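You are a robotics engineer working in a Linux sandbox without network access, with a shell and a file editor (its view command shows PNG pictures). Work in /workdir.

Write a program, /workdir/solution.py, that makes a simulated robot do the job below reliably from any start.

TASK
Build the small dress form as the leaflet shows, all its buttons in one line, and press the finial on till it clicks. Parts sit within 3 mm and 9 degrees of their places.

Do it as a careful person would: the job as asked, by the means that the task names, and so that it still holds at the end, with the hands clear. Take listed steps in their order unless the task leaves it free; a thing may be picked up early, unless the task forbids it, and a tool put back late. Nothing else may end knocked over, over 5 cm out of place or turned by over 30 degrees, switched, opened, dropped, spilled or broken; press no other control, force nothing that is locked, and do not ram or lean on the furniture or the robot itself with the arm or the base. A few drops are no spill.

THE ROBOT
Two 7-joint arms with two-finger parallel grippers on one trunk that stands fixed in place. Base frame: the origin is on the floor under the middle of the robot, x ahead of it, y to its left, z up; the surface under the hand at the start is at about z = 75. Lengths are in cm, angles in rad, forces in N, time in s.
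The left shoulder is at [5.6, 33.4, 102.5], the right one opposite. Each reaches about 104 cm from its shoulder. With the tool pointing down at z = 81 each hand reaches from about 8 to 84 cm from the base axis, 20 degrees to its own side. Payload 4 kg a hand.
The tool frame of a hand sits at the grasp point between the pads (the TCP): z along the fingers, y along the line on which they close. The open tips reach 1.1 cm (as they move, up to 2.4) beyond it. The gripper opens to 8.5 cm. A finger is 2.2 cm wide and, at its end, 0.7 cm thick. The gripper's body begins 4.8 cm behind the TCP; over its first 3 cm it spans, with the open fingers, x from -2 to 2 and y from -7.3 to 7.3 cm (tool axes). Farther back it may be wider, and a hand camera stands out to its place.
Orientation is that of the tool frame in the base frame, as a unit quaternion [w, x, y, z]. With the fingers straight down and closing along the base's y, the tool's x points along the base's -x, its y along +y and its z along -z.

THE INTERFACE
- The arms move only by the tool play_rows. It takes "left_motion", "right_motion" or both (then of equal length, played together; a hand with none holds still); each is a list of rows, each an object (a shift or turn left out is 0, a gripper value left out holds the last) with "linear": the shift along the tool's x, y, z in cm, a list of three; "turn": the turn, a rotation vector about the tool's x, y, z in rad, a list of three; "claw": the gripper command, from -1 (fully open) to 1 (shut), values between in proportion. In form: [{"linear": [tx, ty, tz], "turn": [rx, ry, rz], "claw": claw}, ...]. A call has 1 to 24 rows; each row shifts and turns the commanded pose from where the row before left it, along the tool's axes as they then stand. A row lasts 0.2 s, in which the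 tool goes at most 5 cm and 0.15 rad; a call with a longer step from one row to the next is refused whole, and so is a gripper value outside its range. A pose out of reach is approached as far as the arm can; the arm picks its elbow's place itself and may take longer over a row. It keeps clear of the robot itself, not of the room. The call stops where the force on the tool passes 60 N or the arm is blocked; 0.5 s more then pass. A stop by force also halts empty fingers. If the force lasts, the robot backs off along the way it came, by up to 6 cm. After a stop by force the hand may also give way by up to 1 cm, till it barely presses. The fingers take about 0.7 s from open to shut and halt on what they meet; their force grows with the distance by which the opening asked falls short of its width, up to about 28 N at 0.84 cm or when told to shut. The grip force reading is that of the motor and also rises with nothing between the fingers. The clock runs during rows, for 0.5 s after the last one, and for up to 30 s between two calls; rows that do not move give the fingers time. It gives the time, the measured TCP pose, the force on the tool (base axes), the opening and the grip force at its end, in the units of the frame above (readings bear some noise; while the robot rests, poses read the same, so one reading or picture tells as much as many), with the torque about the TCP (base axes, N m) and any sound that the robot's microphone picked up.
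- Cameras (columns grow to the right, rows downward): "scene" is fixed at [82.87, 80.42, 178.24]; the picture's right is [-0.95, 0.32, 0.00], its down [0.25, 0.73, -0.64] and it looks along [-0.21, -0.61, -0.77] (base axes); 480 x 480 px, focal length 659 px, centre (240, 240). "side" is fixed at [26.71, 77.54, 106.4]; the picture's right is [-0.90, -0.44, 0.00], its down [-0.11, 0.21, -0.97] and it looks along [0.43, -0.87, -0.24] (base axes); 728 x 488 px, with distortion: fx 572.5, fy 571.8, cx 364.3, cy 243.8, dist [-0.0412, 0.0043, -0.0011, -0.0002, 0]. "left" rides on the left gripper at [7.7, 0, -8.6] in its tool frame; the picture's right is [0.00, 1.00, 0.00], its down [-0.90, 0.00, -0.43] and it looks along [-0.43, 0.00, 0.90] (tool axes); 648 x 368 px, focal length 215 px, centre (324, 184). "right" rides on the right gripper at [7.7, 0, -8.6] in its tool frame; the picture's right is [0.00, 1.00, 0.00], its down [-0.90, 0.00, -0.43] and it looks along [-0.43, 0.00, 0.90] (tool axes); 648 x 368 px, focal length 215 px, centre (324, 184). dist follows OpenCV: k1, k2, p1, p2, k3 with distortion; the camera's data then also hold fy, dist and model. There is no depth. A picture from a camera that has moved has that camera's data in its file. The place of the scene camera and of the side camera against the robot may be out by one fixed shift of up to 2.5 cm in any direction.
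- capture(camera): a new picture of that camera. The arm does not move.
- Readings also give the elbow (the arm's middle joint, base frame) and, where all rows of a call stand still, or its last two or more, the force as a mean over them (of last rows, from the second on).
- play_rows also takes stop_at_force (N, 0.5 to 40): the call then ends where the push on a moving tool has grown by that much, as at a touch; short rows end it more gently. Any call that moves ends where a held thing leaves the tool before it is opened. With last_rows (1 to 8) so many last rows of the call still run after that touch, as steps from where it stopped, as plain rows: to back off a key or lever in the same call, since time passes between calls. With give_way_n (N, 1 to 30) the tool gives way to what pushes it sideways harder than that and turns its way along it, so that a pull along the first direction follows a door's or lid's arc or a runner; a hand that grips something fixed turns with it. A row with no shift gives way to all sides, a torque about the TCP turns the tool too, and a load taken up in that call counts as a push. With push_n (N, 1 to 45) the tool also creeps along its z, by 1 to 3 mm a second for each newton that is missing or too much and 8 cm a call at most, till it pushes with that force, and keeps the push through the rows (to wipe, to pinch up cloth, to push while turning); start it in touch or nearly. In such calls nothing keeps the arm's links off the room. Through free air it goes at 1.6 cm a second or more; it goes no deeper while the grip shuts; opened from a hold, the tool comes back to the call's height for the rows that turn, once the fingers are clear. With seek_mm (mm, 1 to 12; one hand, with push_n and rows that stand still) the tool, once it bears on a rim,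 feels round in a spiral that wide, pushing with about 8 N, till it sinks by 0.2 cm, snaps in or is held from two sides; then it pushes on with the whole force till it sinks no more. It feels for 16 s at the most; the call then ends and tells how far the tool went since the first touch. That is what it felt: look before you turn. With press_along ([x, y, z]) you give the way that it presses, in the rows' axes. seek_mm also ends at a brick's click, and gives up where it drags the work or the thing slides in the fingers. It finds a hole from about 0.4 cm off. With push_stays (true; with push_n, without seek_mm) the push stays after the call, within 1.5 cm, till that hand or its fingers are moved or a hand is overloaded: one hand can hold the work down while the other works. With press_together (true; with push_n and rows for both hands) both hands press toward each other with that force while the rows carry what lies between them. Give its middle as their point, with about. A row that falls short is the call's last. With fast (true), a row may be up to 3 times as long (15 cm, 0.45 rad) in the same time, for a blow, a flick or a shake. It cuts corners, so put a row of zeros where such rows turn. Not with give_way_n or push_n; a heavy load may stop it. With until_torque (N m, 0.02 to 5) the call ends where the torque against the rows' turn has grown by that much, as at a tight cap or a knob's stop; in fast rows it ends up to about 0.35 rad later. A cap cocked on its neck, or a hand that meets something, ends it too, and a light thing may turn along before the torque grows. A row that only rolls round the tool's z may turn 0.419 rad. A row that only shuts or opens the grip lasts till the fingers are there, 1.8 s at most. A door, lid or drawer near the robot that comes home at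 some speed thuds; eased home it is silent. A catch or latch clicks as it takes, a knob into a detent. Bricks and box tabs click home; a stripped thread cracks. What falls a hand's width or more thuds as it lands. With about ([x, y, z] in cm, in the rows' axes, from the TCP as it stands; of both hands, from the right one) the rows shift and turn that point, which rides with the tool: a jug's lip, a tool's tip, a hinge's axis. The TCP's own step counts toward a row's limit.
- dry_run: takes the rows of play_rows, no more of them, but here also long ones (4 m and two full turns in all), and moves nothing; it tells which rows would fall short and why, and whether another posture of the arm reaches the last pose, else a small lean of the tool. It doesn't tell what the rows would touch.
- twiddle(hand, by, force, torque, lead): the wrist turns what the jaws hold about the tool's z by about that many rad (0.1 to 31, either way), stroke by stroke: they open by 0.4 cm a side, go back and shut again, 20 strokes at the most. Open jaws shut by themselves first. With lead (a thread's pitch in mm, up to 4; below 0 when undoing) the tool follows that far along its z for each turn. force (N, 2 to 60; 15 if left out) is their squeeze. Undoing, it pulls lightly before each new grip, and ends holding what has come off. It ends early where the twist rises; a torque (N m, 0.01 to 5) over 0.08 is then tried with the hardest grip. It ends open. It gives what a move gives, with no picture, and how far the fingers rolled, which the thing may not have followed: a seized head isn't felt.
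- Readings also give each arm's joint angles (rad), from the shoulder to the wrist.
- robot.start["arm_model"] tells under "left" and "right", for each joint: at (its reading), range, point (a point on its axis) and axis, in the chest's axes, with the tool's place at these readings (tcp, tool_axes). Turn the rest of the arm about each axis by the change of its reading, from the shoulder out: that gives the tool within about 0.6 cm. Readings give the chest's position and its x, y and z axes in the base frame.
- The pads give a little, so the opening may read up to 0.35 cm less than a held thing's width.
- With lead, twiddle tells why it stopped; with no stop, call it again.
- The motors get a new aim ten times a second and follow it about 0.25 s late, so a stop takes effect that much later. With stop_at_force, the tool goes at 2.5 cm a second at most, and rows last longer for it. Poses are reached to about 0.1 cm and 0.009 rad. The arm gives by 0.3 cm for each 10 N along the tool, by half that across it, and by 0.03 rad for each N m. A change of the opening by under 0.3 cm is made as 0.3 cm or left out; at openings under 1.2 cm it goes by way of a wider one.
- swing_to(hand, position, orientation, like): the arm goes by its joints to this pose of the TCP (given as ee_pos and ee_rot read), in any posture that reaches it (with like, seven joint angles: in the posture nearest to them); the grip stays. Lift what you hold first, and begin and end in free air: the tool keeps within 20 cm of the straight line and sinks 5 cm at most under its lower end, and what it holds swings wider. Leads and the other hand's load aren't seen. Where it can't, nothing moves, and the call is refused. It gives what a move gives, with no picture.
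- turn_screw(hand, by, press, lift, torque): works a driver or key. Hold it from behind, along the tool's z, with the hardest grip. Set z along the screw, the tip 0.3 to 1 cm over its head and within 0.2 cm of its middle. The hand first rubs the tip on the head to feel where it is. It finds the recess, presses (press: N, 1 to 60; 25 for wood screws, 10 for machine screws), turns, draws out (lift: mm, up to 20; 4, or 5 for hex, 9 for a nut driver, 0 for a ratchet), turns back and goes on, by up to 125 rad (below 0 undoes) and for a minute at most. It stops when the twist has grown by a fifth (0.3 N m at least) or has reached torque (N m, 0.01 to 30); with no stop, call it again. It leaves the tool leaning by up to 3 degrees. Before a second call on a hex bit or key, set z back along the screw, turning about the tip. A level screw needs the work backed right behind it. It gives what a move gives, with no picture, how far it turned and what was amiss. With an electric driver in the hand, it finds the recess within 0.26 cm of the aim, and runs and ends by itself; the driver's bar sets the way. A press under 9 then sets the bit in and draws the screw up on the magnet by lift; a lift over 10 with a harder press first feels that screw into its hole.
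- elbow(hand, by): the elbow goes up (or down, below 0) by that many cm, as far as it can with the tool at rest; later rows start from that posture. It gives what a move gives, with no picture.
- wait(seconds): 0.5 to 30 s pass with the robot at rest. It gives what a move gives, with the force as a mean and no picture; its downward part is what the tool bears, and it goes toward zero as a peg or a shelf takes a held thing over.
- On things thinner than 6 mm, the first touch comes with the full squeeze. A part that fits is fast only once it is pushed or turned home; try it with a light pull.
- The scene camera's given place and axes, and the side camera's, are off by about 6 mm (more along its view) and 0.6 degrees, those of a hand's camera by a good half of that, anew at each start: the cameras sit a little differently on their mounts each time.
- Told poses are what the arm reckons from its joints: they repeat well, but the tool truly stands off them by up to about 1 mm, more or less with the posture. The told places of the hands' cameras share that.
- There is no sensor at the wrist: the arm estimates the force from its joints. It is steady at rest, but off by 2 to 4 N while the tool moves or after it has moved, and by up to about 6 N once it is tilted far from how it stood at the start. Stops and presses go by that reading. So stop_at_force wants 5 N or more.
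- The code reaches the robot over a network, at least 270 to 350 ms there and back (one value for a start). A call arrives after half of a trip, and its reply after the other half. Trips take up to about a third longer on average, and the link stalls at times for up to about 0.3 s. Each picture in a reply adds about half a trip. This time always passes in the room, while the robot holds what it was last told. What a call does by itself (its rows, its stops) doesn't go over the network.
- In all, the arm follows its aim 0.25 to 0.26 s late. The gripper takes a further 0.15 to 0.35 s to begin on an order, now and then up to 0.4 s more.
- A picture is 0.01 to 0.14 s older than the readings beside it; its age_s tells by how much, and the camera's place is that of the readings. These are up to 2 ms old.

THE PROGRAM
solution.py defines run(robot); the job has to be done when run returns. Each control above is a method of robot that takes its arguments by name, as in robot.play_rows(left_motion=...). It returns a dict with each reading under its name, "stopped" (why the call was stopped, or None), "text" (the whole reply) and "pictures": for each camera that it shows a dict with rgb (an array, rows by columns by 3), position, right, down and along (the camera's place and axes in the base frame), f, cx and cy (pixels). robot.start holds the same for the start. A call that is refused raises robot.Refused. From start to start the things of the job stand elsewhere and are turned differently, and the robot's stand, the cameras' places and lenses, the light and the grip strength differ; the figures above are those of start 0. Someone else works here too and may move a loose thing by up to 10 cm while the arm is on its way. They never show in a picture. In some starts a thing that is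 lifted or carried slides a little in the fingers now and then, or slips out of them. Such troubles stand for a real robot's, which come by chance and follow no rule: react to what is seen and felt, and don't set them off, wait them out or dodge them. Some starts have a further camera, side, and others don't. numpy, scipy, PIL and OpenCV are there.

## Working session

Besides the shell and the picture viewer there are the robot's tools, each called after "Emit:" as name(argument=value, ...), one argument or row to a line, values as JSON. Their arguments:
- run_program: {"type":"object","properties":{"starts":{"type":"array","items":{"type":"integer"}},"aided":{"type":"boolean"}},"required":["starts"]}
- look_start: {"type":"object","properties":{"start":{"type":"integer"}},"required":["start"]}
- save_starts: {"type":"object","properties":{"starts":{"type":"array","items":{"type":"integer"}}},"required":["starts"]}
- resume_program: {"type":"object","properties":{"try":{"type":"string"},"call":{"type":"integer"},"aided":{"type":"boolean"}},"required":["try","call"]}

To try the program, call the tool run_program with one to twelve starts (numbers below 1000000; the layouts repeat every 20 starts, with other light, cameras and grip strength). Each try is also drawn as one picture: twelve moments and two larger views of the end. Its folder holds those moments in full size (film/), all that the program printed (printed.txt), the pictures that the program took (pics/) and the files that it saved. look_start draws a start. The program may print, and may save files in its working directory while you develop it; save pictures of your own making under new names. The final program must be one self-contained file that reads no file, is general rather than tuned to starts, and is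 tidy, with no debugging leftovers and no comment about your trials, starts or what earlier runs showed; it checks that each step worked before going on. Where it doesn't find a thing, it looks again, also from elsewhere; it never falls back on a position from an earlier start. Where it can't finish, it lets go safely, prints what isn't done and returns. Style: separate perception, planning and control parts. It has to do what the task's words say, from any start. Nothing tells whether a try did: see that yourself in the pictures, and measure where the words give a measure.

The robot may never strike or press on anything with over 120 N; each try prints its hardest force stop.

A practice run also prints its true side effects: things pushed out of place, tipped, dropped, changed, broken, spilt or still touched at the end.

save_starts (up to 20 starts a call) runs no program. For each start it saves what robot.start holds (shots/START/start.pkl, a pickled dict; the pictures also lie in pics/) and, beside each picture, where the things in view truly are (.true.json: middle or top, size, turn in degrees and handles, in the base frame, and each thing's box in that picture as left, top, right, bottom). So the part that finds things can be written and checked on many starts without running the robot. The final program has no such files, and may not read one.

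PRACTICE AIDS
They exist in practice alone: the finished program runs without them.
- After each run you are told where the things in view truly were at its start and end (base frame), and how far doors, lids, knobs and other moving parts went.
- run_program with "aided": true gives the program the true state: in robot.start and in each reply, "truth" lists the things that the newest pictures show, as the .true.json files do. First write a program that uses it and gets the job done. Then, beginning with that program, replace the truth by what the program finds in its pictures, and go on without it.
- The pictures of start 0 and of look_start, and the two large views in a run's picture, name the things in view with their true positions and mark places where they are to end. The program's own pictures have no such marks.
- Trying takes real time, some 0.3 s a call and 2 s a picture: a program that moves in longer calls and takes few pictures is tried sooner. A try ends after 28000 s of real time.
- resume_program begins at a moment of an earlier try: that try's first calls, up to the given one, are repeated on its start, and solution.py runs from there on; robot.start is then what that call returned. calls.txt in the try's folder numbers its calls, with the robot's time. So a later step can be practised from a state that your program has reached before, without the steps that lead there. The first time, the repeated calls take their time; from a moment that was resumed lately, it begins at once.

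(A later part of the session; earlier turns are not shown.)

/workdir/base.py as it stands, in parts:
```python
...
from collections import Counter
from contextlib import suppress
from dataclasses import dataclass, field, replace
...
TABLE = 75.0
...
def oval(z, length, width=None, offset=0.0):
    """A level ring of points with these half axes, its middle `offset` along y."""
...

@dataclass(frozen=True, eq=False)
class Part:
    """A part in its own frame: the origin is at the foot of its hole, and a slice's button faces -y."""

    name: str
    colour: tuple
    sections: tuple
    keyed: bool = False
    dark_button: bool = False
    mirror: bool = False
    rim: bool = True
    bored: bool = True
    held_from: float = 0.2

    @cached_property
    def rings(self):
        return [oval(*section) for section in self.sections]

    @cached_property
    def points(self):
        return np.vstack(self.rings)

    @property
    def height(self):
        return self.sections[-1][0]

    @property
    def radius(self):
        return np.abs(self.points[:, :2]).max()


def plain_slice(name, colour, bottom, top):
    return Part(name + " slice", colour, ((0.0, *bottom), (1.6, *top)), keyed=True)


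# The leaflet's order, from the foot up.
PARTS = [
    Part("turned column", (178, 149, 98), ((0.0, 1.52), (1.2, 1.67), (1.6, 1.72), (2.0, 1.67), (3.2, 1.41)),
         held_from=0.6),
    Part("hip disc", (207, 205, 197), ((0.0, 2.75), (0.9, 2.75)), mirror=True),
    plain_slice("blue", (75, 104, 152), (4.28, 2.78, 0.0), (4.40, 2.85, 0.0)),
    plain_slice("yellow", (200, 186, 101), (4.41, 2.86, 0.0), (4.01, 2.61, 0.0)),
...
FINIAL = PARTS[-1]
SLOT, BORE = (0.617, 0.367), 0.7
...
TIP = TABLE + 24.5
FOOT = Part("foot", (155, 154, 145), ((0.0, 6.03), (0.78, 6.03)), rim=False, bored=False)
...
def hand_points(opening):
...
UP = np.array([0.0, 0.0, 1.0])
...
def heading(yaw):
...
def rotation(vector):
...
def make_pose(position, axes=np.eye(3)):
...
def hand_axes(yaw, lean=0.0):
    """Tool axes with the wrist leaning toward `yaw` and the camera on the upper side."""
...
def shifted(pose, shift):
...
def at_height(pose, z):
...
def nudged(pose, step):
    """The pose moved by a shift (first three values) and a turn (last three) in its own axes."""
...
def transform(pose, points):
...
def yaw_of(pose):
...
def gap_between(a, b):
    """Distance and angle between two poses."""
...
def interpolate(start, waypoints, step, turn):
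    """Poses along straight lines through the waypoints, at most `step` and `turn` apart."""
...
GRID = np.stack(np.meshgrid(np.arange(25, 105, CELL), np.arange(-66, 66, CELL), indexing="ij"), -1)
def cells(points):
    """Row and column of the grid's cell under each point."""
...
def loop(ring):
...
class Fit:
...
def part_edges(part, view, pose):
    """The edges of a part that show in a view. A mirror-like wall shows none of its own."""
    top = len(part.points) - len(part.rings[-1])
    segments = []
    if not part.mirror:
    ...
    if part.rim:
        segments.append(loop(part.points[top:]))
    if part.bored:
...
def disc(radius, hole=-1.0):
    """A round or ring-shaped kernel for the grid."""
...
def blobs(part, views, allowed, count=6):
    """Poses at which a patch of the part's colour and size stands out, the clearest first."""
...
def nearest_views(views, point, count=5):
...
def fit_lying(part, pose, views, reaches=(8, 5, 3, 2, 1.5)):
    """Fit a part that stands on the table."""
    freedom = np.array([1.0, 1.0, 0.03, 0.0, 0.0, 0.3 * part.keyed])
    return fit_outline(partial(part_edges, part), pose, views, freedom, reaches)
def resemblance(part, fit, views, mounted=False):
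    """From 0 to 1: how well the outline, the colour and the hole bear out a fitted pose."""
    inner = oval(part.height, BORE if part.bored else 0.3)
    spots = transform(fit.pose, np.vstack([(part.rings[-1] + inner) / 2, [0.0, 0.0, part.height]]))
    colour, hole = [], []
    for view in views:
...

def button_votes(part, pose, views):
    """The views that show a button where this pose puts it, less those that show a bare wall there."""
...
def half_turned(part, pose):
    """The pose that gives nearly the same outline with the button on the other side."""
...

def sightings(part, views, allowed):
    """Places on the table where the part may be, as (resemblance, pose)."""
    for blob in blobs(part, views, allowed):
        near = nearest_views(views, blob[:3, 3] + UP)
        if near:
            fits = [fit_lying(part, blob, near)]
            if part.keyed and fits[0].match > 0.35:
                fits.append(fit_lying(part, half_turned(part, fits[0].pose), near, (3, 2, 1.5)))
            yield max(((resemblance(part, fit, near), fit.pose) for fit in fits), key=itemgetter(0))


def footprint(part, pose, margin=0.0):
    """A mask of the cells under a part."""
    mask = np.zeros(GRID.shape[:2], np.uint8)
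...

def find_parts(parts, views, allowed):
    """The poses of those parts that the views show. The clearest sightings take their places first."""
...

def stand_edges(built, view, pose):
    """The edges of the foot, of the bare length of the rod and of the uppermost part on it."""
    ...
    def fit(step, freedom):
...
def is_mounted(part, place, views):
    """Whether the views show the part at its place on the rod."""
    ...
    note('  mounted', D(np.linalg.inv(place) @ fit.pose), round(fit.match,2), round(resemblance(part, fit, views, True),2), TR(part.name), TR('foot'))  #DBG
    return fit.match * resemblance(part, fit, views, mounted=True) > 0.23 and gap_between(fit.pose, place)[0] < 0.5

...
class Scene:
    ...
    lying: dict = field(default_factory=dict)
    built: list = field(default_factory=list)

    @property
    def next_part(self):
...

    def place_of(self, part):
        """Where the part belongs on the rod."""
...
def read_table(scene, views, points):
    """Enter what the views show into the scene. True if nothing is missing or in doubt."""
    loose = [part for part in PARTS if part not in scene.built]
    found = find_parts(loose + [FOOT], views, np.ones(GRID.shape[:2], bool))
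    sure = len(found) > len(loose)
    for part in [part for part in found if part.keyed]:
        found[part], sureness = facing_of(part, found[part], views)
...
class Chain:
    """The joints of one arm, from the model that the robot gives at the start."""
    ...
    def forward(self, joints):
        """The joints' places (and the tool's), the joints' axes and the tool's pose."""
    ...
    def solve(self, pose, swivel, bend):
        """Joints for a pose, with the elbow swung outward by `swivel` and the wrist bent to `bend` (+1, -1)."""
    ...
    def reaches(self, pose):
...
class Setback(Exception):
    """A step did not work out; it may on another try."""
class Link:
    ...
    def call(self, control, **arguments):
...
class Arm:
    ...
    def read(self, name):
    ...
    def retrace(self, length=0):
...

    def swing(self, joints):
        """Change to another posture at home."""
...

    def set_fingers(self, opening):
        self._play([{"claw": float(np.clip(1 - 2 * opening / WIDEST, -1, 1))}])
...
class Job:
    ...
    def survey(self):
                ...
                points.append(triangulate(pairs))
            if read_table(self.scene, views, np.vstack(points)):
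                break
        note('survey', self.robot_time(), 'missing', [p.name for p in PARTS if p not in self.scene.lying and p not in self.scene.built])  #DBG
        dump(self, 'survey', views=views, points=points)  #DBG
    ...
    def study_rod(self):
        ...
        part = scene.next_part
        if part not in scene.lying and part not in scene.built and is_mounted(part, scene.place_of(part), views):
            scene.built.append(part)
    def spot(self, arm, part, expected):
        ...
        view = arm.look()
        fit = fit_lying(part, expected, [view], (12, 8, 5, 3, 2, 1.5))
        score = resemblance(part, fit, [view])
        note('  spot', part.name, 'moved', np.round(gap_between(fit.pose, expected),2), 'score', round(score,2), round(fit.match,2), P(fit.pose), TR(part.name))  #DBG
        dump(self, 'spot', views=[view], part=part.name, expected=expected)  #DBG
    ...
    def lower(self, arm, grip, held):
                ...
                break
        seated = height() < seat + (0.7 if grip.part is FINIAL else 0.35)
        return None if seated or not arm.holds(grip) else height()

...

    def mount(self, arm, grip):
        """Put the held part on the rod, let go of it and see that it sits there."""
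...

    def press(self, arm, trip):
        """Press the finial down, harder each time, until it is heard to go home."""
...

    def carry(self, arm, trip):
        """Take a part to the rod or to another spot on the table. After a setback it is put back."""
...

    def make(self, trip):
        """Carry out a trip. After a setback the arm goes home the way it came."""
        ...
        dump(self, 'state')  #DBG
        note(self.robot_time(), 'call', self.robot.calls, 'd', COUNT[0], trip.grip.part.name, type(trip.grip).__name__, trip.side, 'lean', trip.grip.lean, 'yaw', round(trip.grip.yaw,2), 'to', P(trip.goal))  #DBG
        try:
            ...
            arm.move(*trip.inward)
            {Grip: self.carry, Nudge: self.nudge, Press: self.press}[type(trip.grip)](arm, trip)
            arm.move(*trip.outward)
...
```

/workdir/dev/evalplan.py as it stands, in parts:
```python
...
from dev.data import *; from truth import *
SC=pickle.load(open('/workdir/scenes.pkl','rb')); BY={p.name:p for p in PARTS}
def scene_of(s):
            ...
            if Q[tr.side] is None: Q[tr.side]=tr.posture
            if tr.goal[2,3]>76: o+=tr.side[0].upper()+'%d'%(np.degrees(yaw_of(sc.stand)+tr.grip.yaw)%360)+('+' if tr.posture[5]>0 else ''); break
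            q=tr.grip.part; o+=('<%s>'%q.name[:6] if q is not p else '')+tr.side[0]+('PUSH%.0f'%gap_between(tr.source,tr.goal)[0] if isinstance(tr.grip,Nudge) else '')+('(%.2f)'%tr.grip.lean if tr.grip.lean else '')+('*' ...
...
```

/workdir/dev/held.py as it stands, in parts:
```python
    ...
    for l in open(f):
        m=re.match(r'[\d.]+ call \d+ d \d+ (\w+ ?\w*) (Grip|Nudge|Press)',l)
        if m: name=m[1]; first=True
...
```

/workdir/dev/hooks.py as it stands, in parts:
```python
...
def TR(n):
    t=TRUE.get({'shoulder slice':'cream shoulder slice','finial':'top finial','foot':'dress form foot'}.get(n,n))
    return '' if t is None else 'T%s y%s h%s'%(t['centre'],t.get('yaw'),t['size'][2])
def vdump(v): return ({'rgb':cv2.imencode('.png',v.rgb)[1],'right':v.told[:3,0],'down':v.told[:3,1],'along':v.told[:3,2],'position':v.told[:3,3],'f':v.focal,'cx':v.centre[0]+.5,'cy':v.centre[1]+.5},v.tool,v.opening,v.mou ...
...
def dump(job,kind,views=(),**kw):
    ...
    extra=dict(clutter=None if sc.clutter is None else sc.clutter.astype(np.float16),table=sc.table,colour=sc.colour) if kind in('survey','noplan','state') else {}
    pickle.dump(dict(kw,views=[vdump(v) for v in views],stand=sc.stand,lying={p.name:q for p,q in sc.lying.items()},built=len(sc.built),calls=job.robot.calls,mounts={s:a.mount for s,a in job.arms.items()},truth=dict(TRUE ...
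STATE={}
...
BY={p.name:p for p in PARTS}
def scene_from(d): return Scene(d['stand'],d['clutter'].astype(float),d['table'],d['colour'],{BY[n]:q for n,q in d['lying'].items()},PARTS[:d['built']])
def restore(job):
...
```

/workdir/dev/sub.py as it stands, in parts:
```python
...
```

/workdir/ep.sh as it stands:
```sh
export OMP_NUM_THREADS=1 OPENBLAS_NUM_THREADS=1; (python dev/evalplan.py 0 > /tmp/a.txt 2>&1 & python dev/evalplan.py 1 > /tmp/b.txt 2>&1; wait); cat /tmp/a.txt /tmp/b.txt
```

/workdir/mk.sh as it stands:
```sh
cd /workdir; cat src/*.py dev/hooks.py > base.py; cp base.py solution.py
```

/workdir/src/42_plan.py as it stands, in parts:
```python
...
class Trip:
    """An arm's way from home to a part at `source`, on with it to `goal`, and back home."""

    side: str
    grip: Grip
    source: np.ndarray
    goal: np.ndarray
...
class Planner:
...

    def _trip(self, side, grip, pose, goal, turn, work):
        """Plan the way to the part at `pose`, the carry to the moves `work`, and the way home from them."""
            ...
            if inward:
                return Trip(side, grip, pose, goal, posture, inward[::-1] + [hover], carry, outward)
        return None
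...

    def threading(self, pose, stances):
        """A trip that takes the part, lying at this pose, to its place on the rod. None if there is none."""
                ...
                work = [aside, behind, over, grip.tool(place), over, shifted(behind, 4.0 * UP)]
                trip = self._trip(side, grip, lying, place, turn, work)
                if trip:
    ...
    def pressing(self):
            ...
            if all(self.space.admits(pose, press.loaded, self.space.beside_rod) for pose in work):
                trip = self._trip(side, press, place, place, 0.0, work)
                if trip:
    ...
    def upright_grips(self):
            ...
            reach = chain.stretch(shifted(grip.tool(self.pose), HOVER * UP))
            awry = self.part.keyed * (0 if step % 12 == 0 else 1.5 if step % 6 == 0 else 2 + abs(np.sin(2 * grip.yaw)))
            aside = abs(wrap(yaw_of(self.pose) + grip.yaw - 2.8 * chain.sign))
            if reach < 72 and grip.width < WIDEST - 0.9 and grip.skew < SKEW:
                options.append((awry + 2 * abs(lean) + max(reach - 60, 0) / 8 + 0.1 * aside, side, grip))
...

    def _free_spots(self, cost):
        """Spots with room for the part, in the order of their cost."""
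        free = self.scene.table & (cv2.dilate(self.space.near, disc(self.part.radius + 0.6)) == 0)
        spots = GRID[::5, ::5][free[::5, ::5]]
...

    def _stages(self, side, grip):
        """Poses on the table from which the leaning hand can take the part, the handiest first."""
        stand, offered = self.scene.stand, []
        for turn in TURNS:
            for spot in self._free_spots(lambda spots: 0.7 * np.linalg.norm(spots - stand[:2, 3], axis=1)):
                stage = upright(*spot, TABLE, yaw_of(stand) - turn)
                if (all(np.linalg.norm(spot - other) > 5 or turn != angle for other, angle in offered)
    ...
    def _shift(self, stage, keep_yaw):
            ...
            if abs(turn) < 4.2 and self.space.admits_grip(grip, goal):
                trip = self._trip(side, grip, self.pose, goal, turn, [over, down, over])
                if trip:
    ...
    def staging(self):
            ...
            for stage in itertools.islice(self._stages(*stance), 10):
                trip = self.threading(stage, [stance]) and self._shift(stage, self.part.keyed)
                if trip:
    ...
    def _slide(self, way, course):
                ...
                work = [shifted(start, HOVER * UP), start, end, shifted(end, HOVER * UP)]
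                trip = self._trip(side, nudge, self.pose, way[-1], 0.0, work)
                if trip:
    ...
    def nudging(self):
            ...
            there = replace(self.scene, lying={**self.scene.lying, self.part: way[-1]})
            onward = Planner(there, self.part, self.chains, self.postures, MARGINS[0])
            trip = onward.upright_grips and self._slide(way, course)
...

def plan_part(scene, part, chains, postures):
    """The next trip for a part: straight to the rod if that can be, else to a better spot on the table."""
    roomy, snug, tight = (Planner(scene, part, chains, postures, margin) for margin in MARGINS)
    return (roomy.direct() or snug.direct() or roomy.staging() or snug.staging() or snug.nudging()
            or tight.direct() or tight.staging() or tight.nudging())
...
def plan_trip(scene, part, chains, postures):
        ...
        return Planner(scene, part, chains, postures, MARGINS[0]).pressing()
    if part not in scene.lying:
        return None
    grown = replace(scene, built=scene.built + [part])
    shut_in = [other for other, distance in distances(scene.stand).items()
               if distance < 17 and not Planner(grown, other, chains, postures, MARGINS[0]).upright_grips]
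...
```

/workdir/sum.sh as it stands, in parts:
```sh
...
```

```bash
cd /workdir && python - <<'E'
from dev.sub import *
between('10_shapes','@dataclass(frozen=True, eq=False)\nclass Part','def plain_slice','''@dataclass(frozen=True, eq=False)
class Part:
    """A part in its own frame: the origin is at the foot of its hole, and a slice's button faces -y.

    A part that has fallen over is a Part of its own, which names the one that it `is_really`.
    """

    name: str
    colour: tuple
    sections: tuple
    keyed: bool = False
    dark_button: bool = False
    mirror: bool = False
    rim: bool = True
    bored: bool = True
    held_from: float = 0.2
    on_side: bool = False
    is_really: "Part" = None

    @cached_property
    def rings(self):
        rings = np.array([oval(*section) for section in self.sections])
        if self.on_side:
            rings = rings[..., ::-1] * [1, 1, -1] + [-rings[..., 2].max() / 2, 0.0, rings[..., 0].max()]
        return rings

    @cached_property
    def points(self):
        return np.vstack(self.rings)

    @cached_property
    def height(self):
        return self.points[:, 2].max()

    @property
    def radius(self):
        return np.abs(self.points[:, :2]).max()

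    @property
    def oblong(self):
        """Whether it matters how the part is turned on the table."""
        return self.keyed or self.on_side

    @property
    def upright(self):
        return self.is_really or self

    @cached_property
    def fallen(self):
        """The ways in which the part may lie after a fall: on its head, or on its side with its top toward x."""
        reverse = tuple((self.height - z, *outline) for z, *outline in self.sections[::-1])
        on_head = replace(self, sections=reverse, rim=True, is_really=self)
        on_side = replace(self, on_side=True, rim=False, bored=False, mirror=False, is_really=self)
        return [on_head] * (self.bored and not self.mirror) + [on_side] * (self.height > self.radius / 2)


''')
sub('33_find',"    top = len(part.points) - len(part.rings[-1])\n","")
sub('33_find',"loop(part.points[top:])","loop(part.rings[-1])")
sub('33_find',"freedom = np.array([1.0, 1.0, 0.03, 0.0, 0.0, 0.3 * part.keyed])","freedom = np.array([1.0, 1.0, 0.03, 0.0, 0.0, 0.3 * part.oblong])")
sub('33_find','''    inner = oval(part.height, BORE if part.bored else 0.3)
    spots = transform(fit.pose, np.vstack([(part.rings[-1] + inner) / 2, [0.0, 0.0, part.height]]))
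''','''    face = oval(part.height, 0.2) if part.on_side else part.rings[-1]
    inner = oval(part.height, BORE if part.bored else 0.3)
    spots = transform(fit.pose, np.vstack([(face + inner) / 2, [0.0, 0.0, part.height]]))
''')
E
sh mk.sh; cat > t.py <<'E'
from dev.runs import *
print([(p.name,[f.on_side for f in p.fallen]) for p in PARTS])
R={}
for r in ['013_start1','013_start2','013_start4','013_start6']+['017_start%d'%k for k in(3,5,7,8,9,10)]:
    d=next(dumps(r,'survey'))
    for n,pose in d['lying'].items():
        p=BY[n]; near=nearest_views(d['views'],pose[:3,3]+UP)
        f0=fit_lying(p,pose,near,(3,2,1.5,1.5))
        for q in p.fallen:
            fs=[fit_lying(q,nudged(pose,[0,0,0,0,0,a]),near,(3,2,1.5,1.5)) for a in (np.arange(8)*np.pi/4 if q.on_side else [0])]
            f=max(fs,key=lambda f:f.match)
            R.setdefault((n,q.on_side),[]).append('%.2f/%.2f'%(f0.match,f.match))
for k,v in R.items(): print(k[0][:8].ljust(8),'side' if k[1] else 'head',*v)
E
python t.py
```

```text
Traceback (most recent call last):
  File "/workdir/t.py", line 2, in <module>
    print([(p.name,[f.on_side for f in p.fallen]) for p in PARTS])
                                       ^^^^^^^^
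  File "/workdir/base.py", line 87, in fallen
    return [on_head] * (self.bored and not self.mirror) + [on_side] * (self.height > self.radius / 2)
                                                          ~~~~~~~~~~^~~~~~~~~~~~~~~~~~~~~~~~~~~~~~~~~
TypeError: can't multiply sequence by non-int of type 'numpy.bool'
```

```bash
cd /workdir && python - <<'E'
from dev.sub import *
sub('10_shapes',"        return [on_head] * (self.bored and not self.mirror) + [on_side] * (self.height > self.radius / 2)\n",
"""        ways = [(on_head, self.bored and not self.mirror), (on_side, not self.keyed and self.height > self.radius / 2)]
        return [way for way, possible in ways if possible]
""")
E
sh mk.sh; python t.py
```

```text
[('turned column', [False, True]), ('hip disc', []), ('blue slice', [False]), ('yellow slice', [False]), ('green slice', [False]), ('pink slice', [False]), ('purple slice', [False]), ('orange slice', [False]), ('teal slice', [False]), ('red slice', [False]), ('shoulder slice', [False]), ('neck piece', [False, True]), ('neck ring', [True]), ('finial', [True])]
pink sli head 0.92/0.60 0.82/0.54 0.88/0.49 0.76/0.52 0.80/0.49 0.88/0.64 0.73/0.55 0.73/0.51 0.74/0.47 0.93/0.57
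neck pie head 0.91/0.63 0.69/0.66 0.85/0.61 0.81/0.58 0.72/0.53 0.76/0.59 0.66/0.60 0.65/0.57 0.66/0.58 0.78/0.53
neck pie side 0.91/0.48 0.69/0.54 0.85/0.50 0.81/0.48 0.72/0.50 0.76/0.57 0.66/0.56 0.65/0.48 0.66/0.54 0.78/0.48
purple s head 0.94/0.35 0.92/0.28 0.96/0.36 0.92/0.33 0.92/0.36 0.88/0.39 0.92/0.33 0.82/0.29 0.78/0.32 0.84/0.36
green sl head 0.93/0.39 0.83/0.35 0.89/0.48 0.80/0.36 0.87/0.44 0.91/0.31 0.91/0.35 0.82/0.34 0.67/0.32 0.69/0.30
shoulder head 0.89/0.45 0.90/0.40 0.92/0.58 0.86/0.40 0.93/0.44 0.82/0.42 0.93/0.36 0.85/0.34 0.78/0.36 0.78/0.42
orange s head 0.96/0.35 0.75/0.31 0.88/0.35 0.78/0.32 0.83/0.37 0.86/0.43 0.67/0.27 0.80/0.31 0.63/0.27 0.80/0.31
blue sli head 0.91/0.76 0.86/0.62 0.89/0.69 0.81/0.59 0.83/0.67 0.90/0.66 0.78/0.52 0.74/0.66 0.75/0.55 0.77/0.66
teal sli head 0.88/0.47 0.87/0.46 0.80/0.46 0.79/0.40 0.91/0.50 0.85/0.43 0.81/0.44 0.79/0.48 0.75/0.38 0.67/0.42
red slic head 0.89/0.41 0.82/0.37 0.82/0.34 0.84/0.39 0.87/0.38 0.85/0.41 0.83/0.36 0.73/0.39 0.74/0.38 0.71/0.34
yellow s head 0.89/0.53 0.93/0.61 0.90/0.52 0.74/0.38 0.93/0.50 0.89/0.43 0.89/0.52 0.82/0.45 0.74/0.32 0.78/0.37
finial   side 0.91/0.65 0.76/0.61 0.85/0.58 0.91/0.62 0.95/0.59 0.74/0.59 0.79/0.60 0.61/0.45 0.61/0.50 0.76/0.55
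turned c head 0.82/0.69 0.78/0.62 0.81/0.67 0.73/0.61 0.75/0.62 0.83/0.64 0.73/0.63 0.71/0.61 0.69/0.57 0.64/0.59
turned c side 0.82/0.53 0.78/0.47 0.81/0.57 0.73/0.42 0.75/0.47 0.83/0.50 0.73/0.48 0.71/0.44 0.69/0.39 0.64/0.52
neck rin side 0.95/0.38 0.95/0.46 0.70/0.39 0.81/0.41 0.97/0.48 0.89/0.45 0.78/0.38 0.78/0.52 0.70/0.45 0.75/0.40
```

```bash
cd /workdir && python - <<'E'
from dev.sub import *
f='33_find'
between(f,'def sightings(','def footprint(','''def sightings(part, views, allowed):
    """Places on the table where the part may be, as (resemblance, pose)."""
    for blob in blobs(part, views, allowed):
        near = nearest_views(views, blob[:3, 3] + UP)
        if near:
            yaws = np.arange(12) * np.pi / 6 if part.on_side else [yaw_of(blob)]
            fits = [fit_lying(part, upright(*blob[:3, 3], yaw), near) for yaw in yaws]
            if part.keyed and fits[0].match > 0.35:
                fits.append(fit_lying(part, half_turned(part, fits[0].pose), near, (3, 2, 1.5)))
            yield max(((resemblance(part, fit, near), fit.pose) for fit in fits), key=itemgetter(0))


''')
between(f,'def find_parts(','def stand_edges(','''def find_parts(parts, views):
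    """The poses of those parts that the views show. The clearest sightings take their places first."""
    found, allowed = {}, np.ones(GRID.shape[:2], bool)

    def wanted(part):
        return all(part.upright is not other.upright for other in found)

    for least in (0.55, 0.45, 0.35):
        options = [(score, part, pose) for part in filter(wanted, parts)
                   for score, pose in sightings(part, views, allowed)]
        for score, part, pose in sorted(options, key=itemgetter(0), reverse=True):
            if any(p.is_really is part.upright for p in parts) and score>.3: note('    option', part.name, part.is_really is not None, part.on_side, round(score,2), P(pose), TR(part.name))  #DBG
            if score > least and wanted(part) and allowed[cells(pose[:3, 3])]:
                found[part] = pose
                allowed = allowed & ~footprint(part, pose, 0.6)
    return found


''')
sub(f,"    built: list = field(default_factory=list)\n","    built: list = field(default_factory=list)\n    dropped: set = field(default_factory=set)\n")
sub(f,'''    def place_of(self, part):''','''    def as_it_lies(self, part):
        """The part in the attitude in which it lies on the table, or None if it was not found there."""
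        return next((other for other in self.lying if other.upright is part), None)

    def place_of(self, part):''')
sub(f,'''    found = find_parts(loose + [FOOT], views, np.ones(GRID.shape[:2], bool))
''','''    fallen = [way for part in loose if part in scene.dropped for way in part.fallen]
    found = find_parts(loose + fallen + [FOOT], views)
''')
sub(f,"for part in [part for part in found if part.keyed]:","for part in [part for part in found if part.keyed and not part.is_really]:")

p='42_plan'
sub(p,'''    """An arm's way from home to a part at `source`, on with it to `goal`, and back home."""

    side: str
''','''    """An arm's way from home to a part at `source`, on with it to `goal`, and back home."""

    task: str
    side: str
''')
sub(p,"def _trip(self, side, grip, pose, goal, turn, work):","def _trip(self, task, side, grip, pose, goal, turn, work):")
sub(p,"return Trip(side, grip,","return Trip(task, side, grip,")
sub(p,"self._trip(side, grip, lying, place,",'self._trip("mount", side, grip, lying, place,')
sub(p,"self._trip(side, press,",'self._trip("press", side, press,')
sub(p,"self._trip(side, grip, self.pose, goal,",'self._trip("shift", side, grip, self.pose, goal,')
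sub(p,"self._trip(side, nudge,",'self._trip("nudge", side, nudge,')
s=open('src/42_plan.py').read(); open('src/42_plan.py','w').write(s.replace('threading(','finishing('))
sub(p,"            awry = self.part.keyed * (0 if","            awry = self.part.oblong * (0 if")
sub(p,"if reach < 72 and grip.width < WIDEST - 0.9 and grip.skew < SKEW:","if reach < 72 and grip.width < WIDEST - 0.9 and (awry == 0 or grip.skew < SKEW and not self.part.on_side):")
sub(p,'''    def _stages(self, side, grip):
        """Poses on the table from which the leaning hand can take the part, the handiest first."""
''','''    def _handy_yaw(self, side, grip):
        """How the part should lie to be taken in this stance."""
        return yaw_of(self.scene.stand)

    def _stages(self, side, grip):
        """Poses on the table from which the leaning hand can take the part, the handiest first."""
''')
sub(p,"stage = upright(*spot, TABLE, yaw_of(stand) - turn)","stage = upright(*spot, TABLE, self._handy_yaw(side, grip) - turn)")
sub(p,"self._shift(stage, self.part.keyed)","self._shift(stage, self.part.oblong)")
sub(p,"onward = Planner(there,","onward = type(self)(there,")
sub(p,'''def plan_part(scene, part, chains, postures):
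    """The next trip for a part: straight to the rod if that can be, else to a better spot on the table."""
    roomy, snug, tight = (Planner(scene, part, chains, postures, margin) for margin in MARGINS)
''','''class Righter(Planner):
    """Plans trips for a fallen part, which the hand pitches over about the line between its pads.

    A round part is turned by a right angle at a time. A slice is stood on its end, just past its balance.
    """

    @cached_property
    def stances(self):
        if self.part.keyed:
            ways = [(0.0, LEAN), (np.pi, LEAN)]
        elif self.part.on_side:
            ways = [(np.pi, LEAN - np.pi / 2), (0.0, LEAN)]
        else:
            ways = [(yaw, LEAN - np.pi / 2) for yaw in np.arange(6) * np.pi / 3]
        return [(side, Grip(self.part, *way)) for way in ways for side in self.chains]

    def _handy_yaw(self, side, grip):
        return 2.0 * self.chains[side].sign - grip.yaw

    def _pitched(self, grip, level):
        """The pose in which to let go of the part, for it to come to rest near the pose `level`."""
        pitch = (2.0 if self.part.keyed else np.pi / 2) * -np.sign(grip.lean)
        axes = rotation(pitch * heading(grip.yaw + np.pi / 2))
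        foot = 0.55 * self.part.radius * self.part.keyed * heading(grip.yaw)
        goal = level @ make_pose(foot - axes @ self.part.points.mean(0), axes)
        hand = transform(grip.tool(goal), hand_points(grip.opening))
        lowest = min(transform(goal, self.part.points)[:, 2].min(), hand[:, 2].min() - 0.3)
        return shifted(goal, (TABLE - lowest) * UP)

    def _tipping(self, side, grip, pose, spot, turn):
        level = upright(*spot, TABLE, yaw_of(pose) + turn)
        goal = self._pitched(grip, level)
        high, down = grip.tool(shifted(level, 10.0 * UP)), grip.tool(goal)
        over = shifted(down, HOVER * UP)
        if all(self.space.admits(tool, grip.loaded) for tool in interpolate(down, [over, high], 2.0, 0.12)):
            trip = self._trip("tip", side, grip, pose, goal, turn, [high, over, down, over])
            return trip and replace(trip, carry=trip.carry + [over])
        return None

    def finishing(self, pose, stances):
        """A trip that turns over the part, lying at this pose. None if there is none."""
        spots = []
        for spot in self._free_spots(lambda spots: 2 * np.linalg.norm(spots - self._middle, axis=1), 1.5):
            if len(spots) < 6 and all(np.linalg.norm(spot - other) > 6 for other in spots):
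                spots.append(spot)
        for side, grip in stances:
            if self.chains[side].reaches(grip.tool(pose)) and self.space.admits_grip(grip, pose):
                for turn, spot in itertools.product((0.0, 0.8, -0.8), spots):
                    trip = self._tipping(side, grip, pose, spot, turn)
                    if trip:
                        return trip
        return None

    @cached_property
    def _middle(self):
        return GRID[self.scene.table].mean(0)


def plan_part(scene, part, chains, postures):
    """The next trip for a part: straight to its task if that can be, else to a better spot on the table."""
    planner = Righter if part.is_really else Planner
    roomy, snug, tight = (planner(scene, part, chains, postures, margin) for margin in MARGINS)
''')
sub(p,'''    def _free_spots(self, cost):''','''    def _free_spots(self, cost, room=0.6):''')
sub(p,"disc(self.part.radius + 0.6)","disc(self.part.radius + room)")
sub(p,'''    if part not in scene.lying:
        return None
    grown = replace(scene, built=scene.built + [part])
''','''    grown, part = replace(scene, built=scene.built + [part]), scene.as_it_lies(part)
    if part is None:
        return None
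''')

a='50_arm'
between(a,'    def swing(','    def set_fingers','''    def _swing_to(self, joints):
        pose = self.chain.forward(joints)[2]
        x, y, z, w = Rotation.from_matrix(pose[:3, :3]).as_quat().tolist()
        with suppress(Setback):
            self.link.call("swing_to", hand=self.side, position=pose[:3, 3].tolist(), orientation=[w, x, y, z],
                           like=joints.tolist())

    def swing(self, joints):
        """Change to another posture at home: in one go if the arm will, else in stages."""
        self.trail = []
        for stages, tolerance in ((1, 0.1), (3, 0.3), (6, 0.3)):
            start = self.read("joint angles")
            if np.abs(start - joints).max() > tolerance:
                if stages > 1: note('    swing off', self.side, start, joints)  #DBG
                for stage in np.linspace(start, joints, stages + 1)[1:]:
                    self._swing_to(stage)
        if gap_between(self.pose, self.chain.forward(joints)[2])[0] > 5:
            raise Setback(f"the {self.side} arm did not reach its posture")

''')

j='60_job'
sub(j,"if part not in scene.lying and part not in scene.built and is_mounted","if not scene.as_it_lies(part) and part not in scene.built and is_mounted")
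sub(j,'''            if read_table(self.scene, views, np.vstack(points)):
                break
''','''            if read_table(self.scene, views, np.vstack(points)):
                break
''')
sub(j,"[p.name for p in PARTS if p not in self.scene.lying and p not in self.scene.built])","[p.name for p in PARTS if not self.scene.as_it_lies(p) and p not in self.scene.built], 'fallen', [(p.name,p.on_side) for p in self.scene.lying if p.is_really])")
sub(j,'''        fit = fit_lying(part, expected, [view], (12, 8, 5, 3, 2, 1.5))
        score = resemblance(part, fit, [view])
''','''        score, fit = find_near(part, expected, [view])
''')
sub(f,'''def button_votes(''','''def find_near(part, expected, views):
    """The best fit of a part that should stand at about this pose, with its resemblance."""
    starts = [expected] + [shifted(expected, 0.5 * heading(yaw)) for yaw in np.arange(4) * np.pi / 2]
    fits = [fit_lying(part, start, views, (12, 8, 5, 3, 2, 1.5)) for start in starts]
    return max(((resemblance(part, fit, views), fit) for fit in fits), key=itemgetter(0))


def button_votes(''')
sub(f,"    return fit.match * resemblance(part, fit, views, mounted=True) > 0.23 and gap_between(fit.pose, place)[0] < 0.5",
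"    score = fit.match * resemblance(part, fit, views, mounted=True)\n    return score > (0.1 if part is FINIAL else 0.23) and gap_between(fit.pose, place)[0] < 0.5")
sub(j,"        seated = height() < seat + (0.7 if grip.part is FINIAL else 0.35)\n",
"        seated = height() < seat + (0.7 if grip.part is FINIAL else 1.3 if seat < TIP - 4.0 else 0.35)\n")
between(j,'    def mount(','    def press(','''    @contextmanager
    def carrying(self, arm, trip):
        """Take up a part and carry it along the trip. After a setback it is put back, if it is still held."""
        grip, part = trip.grip, trip.grip.part
        tool = grip.tool(self.spot(arm, part, trip.source))
        self.pick_up(arm, grip, tool)
        mark = len(arm.trail)
        try:
            arm.move(*trip.carry)
            if not arm.holds(grip):
                raise Setback(f"the {part.name} has slipped out")
            yield
        except Setback:
            self.scene.dropped.add(part.upright)
            arm.retrace(mark)
            if arm.holds(grip):
                self.set_down(arm, grip, tool)
            raise

    def shift(self, arm, trip):
        """Take a part to another spot on the table."""
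        with self.carrying(arm, trip):
            self.set_down(arm, trip.grip, trip.grip.tool(trip.goal))
            self.spot(arm, trip.grip.part, trip.goal)

    def tip(self, arm, trip):
        """Turn a fallen part over. How it then lies has to be seen."""
        with self.carrying(arm, trip):
            self.set_down(arm, trip.grip, trip.grip.tool(trip.goal))
        self.surveyed = False

    def mount(self, arm, trip):
        """Put a part on the rod, let go of it and see that it sits there."""
        grip, part, scene = trip.grip, trip.grip.part, self.scene
        with self.carrying(arm, trip):
            mark, self.link.clicked = len(arm.trail), False
            self.thread(arm, grip)
            arm.set_fingers(grip.opening)
            _, behind, over = sight_poses(arm.chain, grip, scene.stand)
            arm.trail[mark + 1:] = [at_height(arm.pose, over[2, 3])]
            arm.retrace(-1)
            arm.move(shifted(behind, 4.0 * UP))
            view = arm.look()
            dump(self, 'mounted', views=[view], part=part.name)  #DBG
            if not is_mounted(part, scene.place_of(part), [view]):
                raise Setback(f"the {part.name} is not seen on the rod")
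        del scene.lying[part]
        scene.built.append(part)

''')
between(j,'    def carry(self','    def make(','')
sub(j,"{Grip: self.carry, Nudge: self.nudge, Press: self.press}[type(trip.grip)](arm, trip)","getattr(self, trip.task)(arm, trip)")
sub(j,"type(trip.grip).__name__","trip.task")
sub('00_head',"import suppress","import contextmanager, suppress")
s=open('dev/hooks.py').read()
s=s.replace("lying={p.name:q for p,q in sc.lying.items()}","lying={key(p):q for p,q in sc.lying.items()},dropped=[p.name for p in sc.dropped]")
s=s.replace("BY={p.name:p for p in PARTS}","def key(p): return p.name+('/side' if p.on_side else '/head' if p.is_really else '')\nBY={key(q):q for p in PARTS for q in [p]+p.fallen}")
s=s.replace("PARTS[:d['built']])","PARTS[:d['built']],{BY[n] for n in d.get('dropped',[])})")
s=s.replace("'T%s y%s h%s'%(t['centre'],t.get('yaw'),t['size'][2])","'T%s y%s t%s'%(t['centre'],t.get('yaw'),t.get('tilt'))")
open('dev/hooks.py','w').write(s)
s=open('dev/held.py').read().replace("(Grip|Nudge|Press)","(Grip|Nudge|Press|mount|shift|tip|nudge|press)"); open('dev/held.py','w').write(s)
s=open('sum.sh').read().replace("|Nudge|","| nudge | tip |").replace("|press|","|^  press|"); open('sum.sh','w').write(s)
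s=open('dev/evalplan.py').read().replace("tr.goal[2,3]>76","tr.task=='mount'").replace("; BY={p.name:p for p in PARTS}",""); open('dev/evalplan.py','w').write(s)
E
sh mk.sh; cat > dev/evaltip.py <<'E'
from dev.evalplan import *
rng=np.random.default_rng(int(sys.argv[1]))
for s in list(SC)[int(sys.argv[1])::2]:
    S=start(s%20); C={k:Chain(S,k) for k in('left','right')}; out=[]; worst=0
    for n in ('turned column/side','blue slice/head','pink slice/head','shoulder slice/head','neck piece/head','neck piece/side','finial/side'):
        q=BY[n]; p=q.upright; sc=scene_of(s); k=PARTS.index(p); sc.built=PARTS[:k]
        for b in sc.built: sc.lying.pop(b)
        pose=sc.lying.pop(p); sc.lying[q]=nudged(pose,[0,0,0,0,0,rng.uniform(-3.14,3.14)*(not p.keyed)])
        Q={k:C[k].solve(home_pose(C[k],hand_axes(3.*C[k].sign)),.7,1) for k in C}; o=''
        for k in range(5):
            t0=time.time(); tr=plan_trip(sc,p,C,Q); worst=max(worst,time.time()-t0)
            if tr is None: o+='FAIL'; break
            if tr.task=='tip': o+=tr.side[0].upper()+'%.1f^%.1f'%(tr.grip.lean,transform(tr.goal,q.points)[:,2].min()-TABLE); break
            g=tr.grip.part; o+=('<%s>'%g.name[:4] if g is not q else '')+tr.side[0]+('PUSH' if tr.task=='nudge' else ''); sc.lying[g]=tr.goal
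        out.append(o)
    print(s,'%.1fs'%worst,' '.join(out),flush=True)
E
export OMP_NUM_THREADS=1 OPENBLAS_NUM_THREADS=1 PYTHONPATH=/workdir; (timeout 550 python dev/evaltip.py 0 > /tmp/a.txt 2>&1 & timeout 550 python dev/evaltip.py 1 > /tmp/b.txt 2>&1; wait); cat /tmp/a.txt /tmp/b.txt
```

```text
Traceback (most recent call last):
  File "/workdir/dev/evaltip.py", line 1, in <module>
    from dev.evalplan import *
  File "/workdir/dev/evalplan.py", line 2, in <module>
    from dev.data import *; from truth import *
    ^^^^^^^^^^^^^^^^^^^^^^
  File "/workdir/dev/data.py", line 2, in <module>
    from base import *; from mont import *
    ^^^^^^^^^^^^^^^^^^
  File "/workdir/base.py", line 9, in <module>
    import cv2
ModuleNotFoundError: No module named 'cv2'
Traceback (most recent call last):
  File "/workdir/dev/evaltip.py", line 1, in <module>
    from dev.evalplan import *
  File "/workdir/dev/evalplan.py", line 2, in <module>
    from dev.data import *; from truth import *
    ^^^^^^^^^^^^^^^^^^^^^^
  File "/workdir/dev/data.py", line 2, in <module>
    from base import *; from mont import *
    ^^^^^^^^^^^^^^^^^^
  File "/workdir/base.py", line 9, in <module>
    import cv2
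ModuleNotFoundError: No module named 'cv2'
```

```bash
cd /workdir && ls && wc -l src/*.py dev/*.py
```

```text
base.py
cloud.pkl
dev
ep.sh
m_scene0.png
m_scene1.png
m_side.png
mk.sh
mont.py
mounts.pkl
pics
res.py
runs
scenes.pkl
shots
solution.py
src
start0
sum.sh
t.py
truth.py
v.png
v2.png
v3.png
    16 src/00_head.py
   149 src/10_shapes.py
    97 src/20_geometry.py
   116 src/30_camera.py
    84 src/32_fit.py
   324 src/33_find.py
    85 src/40_chain.py
   460 src/42_plan.py
   136 src/50_arm.py
   324 src/60_job.py
    26 dev/collect.py
    17 dev/data.py
    15 dev/evalfind.py
    22 dev/evalplan.py
    11 dev/evalrod.py
    16 dev/evaltip.py
    14 dev/exp.py
     4 dev/geo.py
    15 dev/held.py
    36 dev/hooks.py
    34 dev/kin.py
    35 dev/lib0.py
    60 dev/lib1.py
    24 dev/mkscenes.py
    12 dev/prep.py
    45 dev/proto_arm.py
    12 dev/runs.py
    77 dev/shapefit.py
     8 dev/showplan.py
    49 dev/standfit.py
     6 dev/sub.py
    24 dev/x_red.py
  2353 total
```

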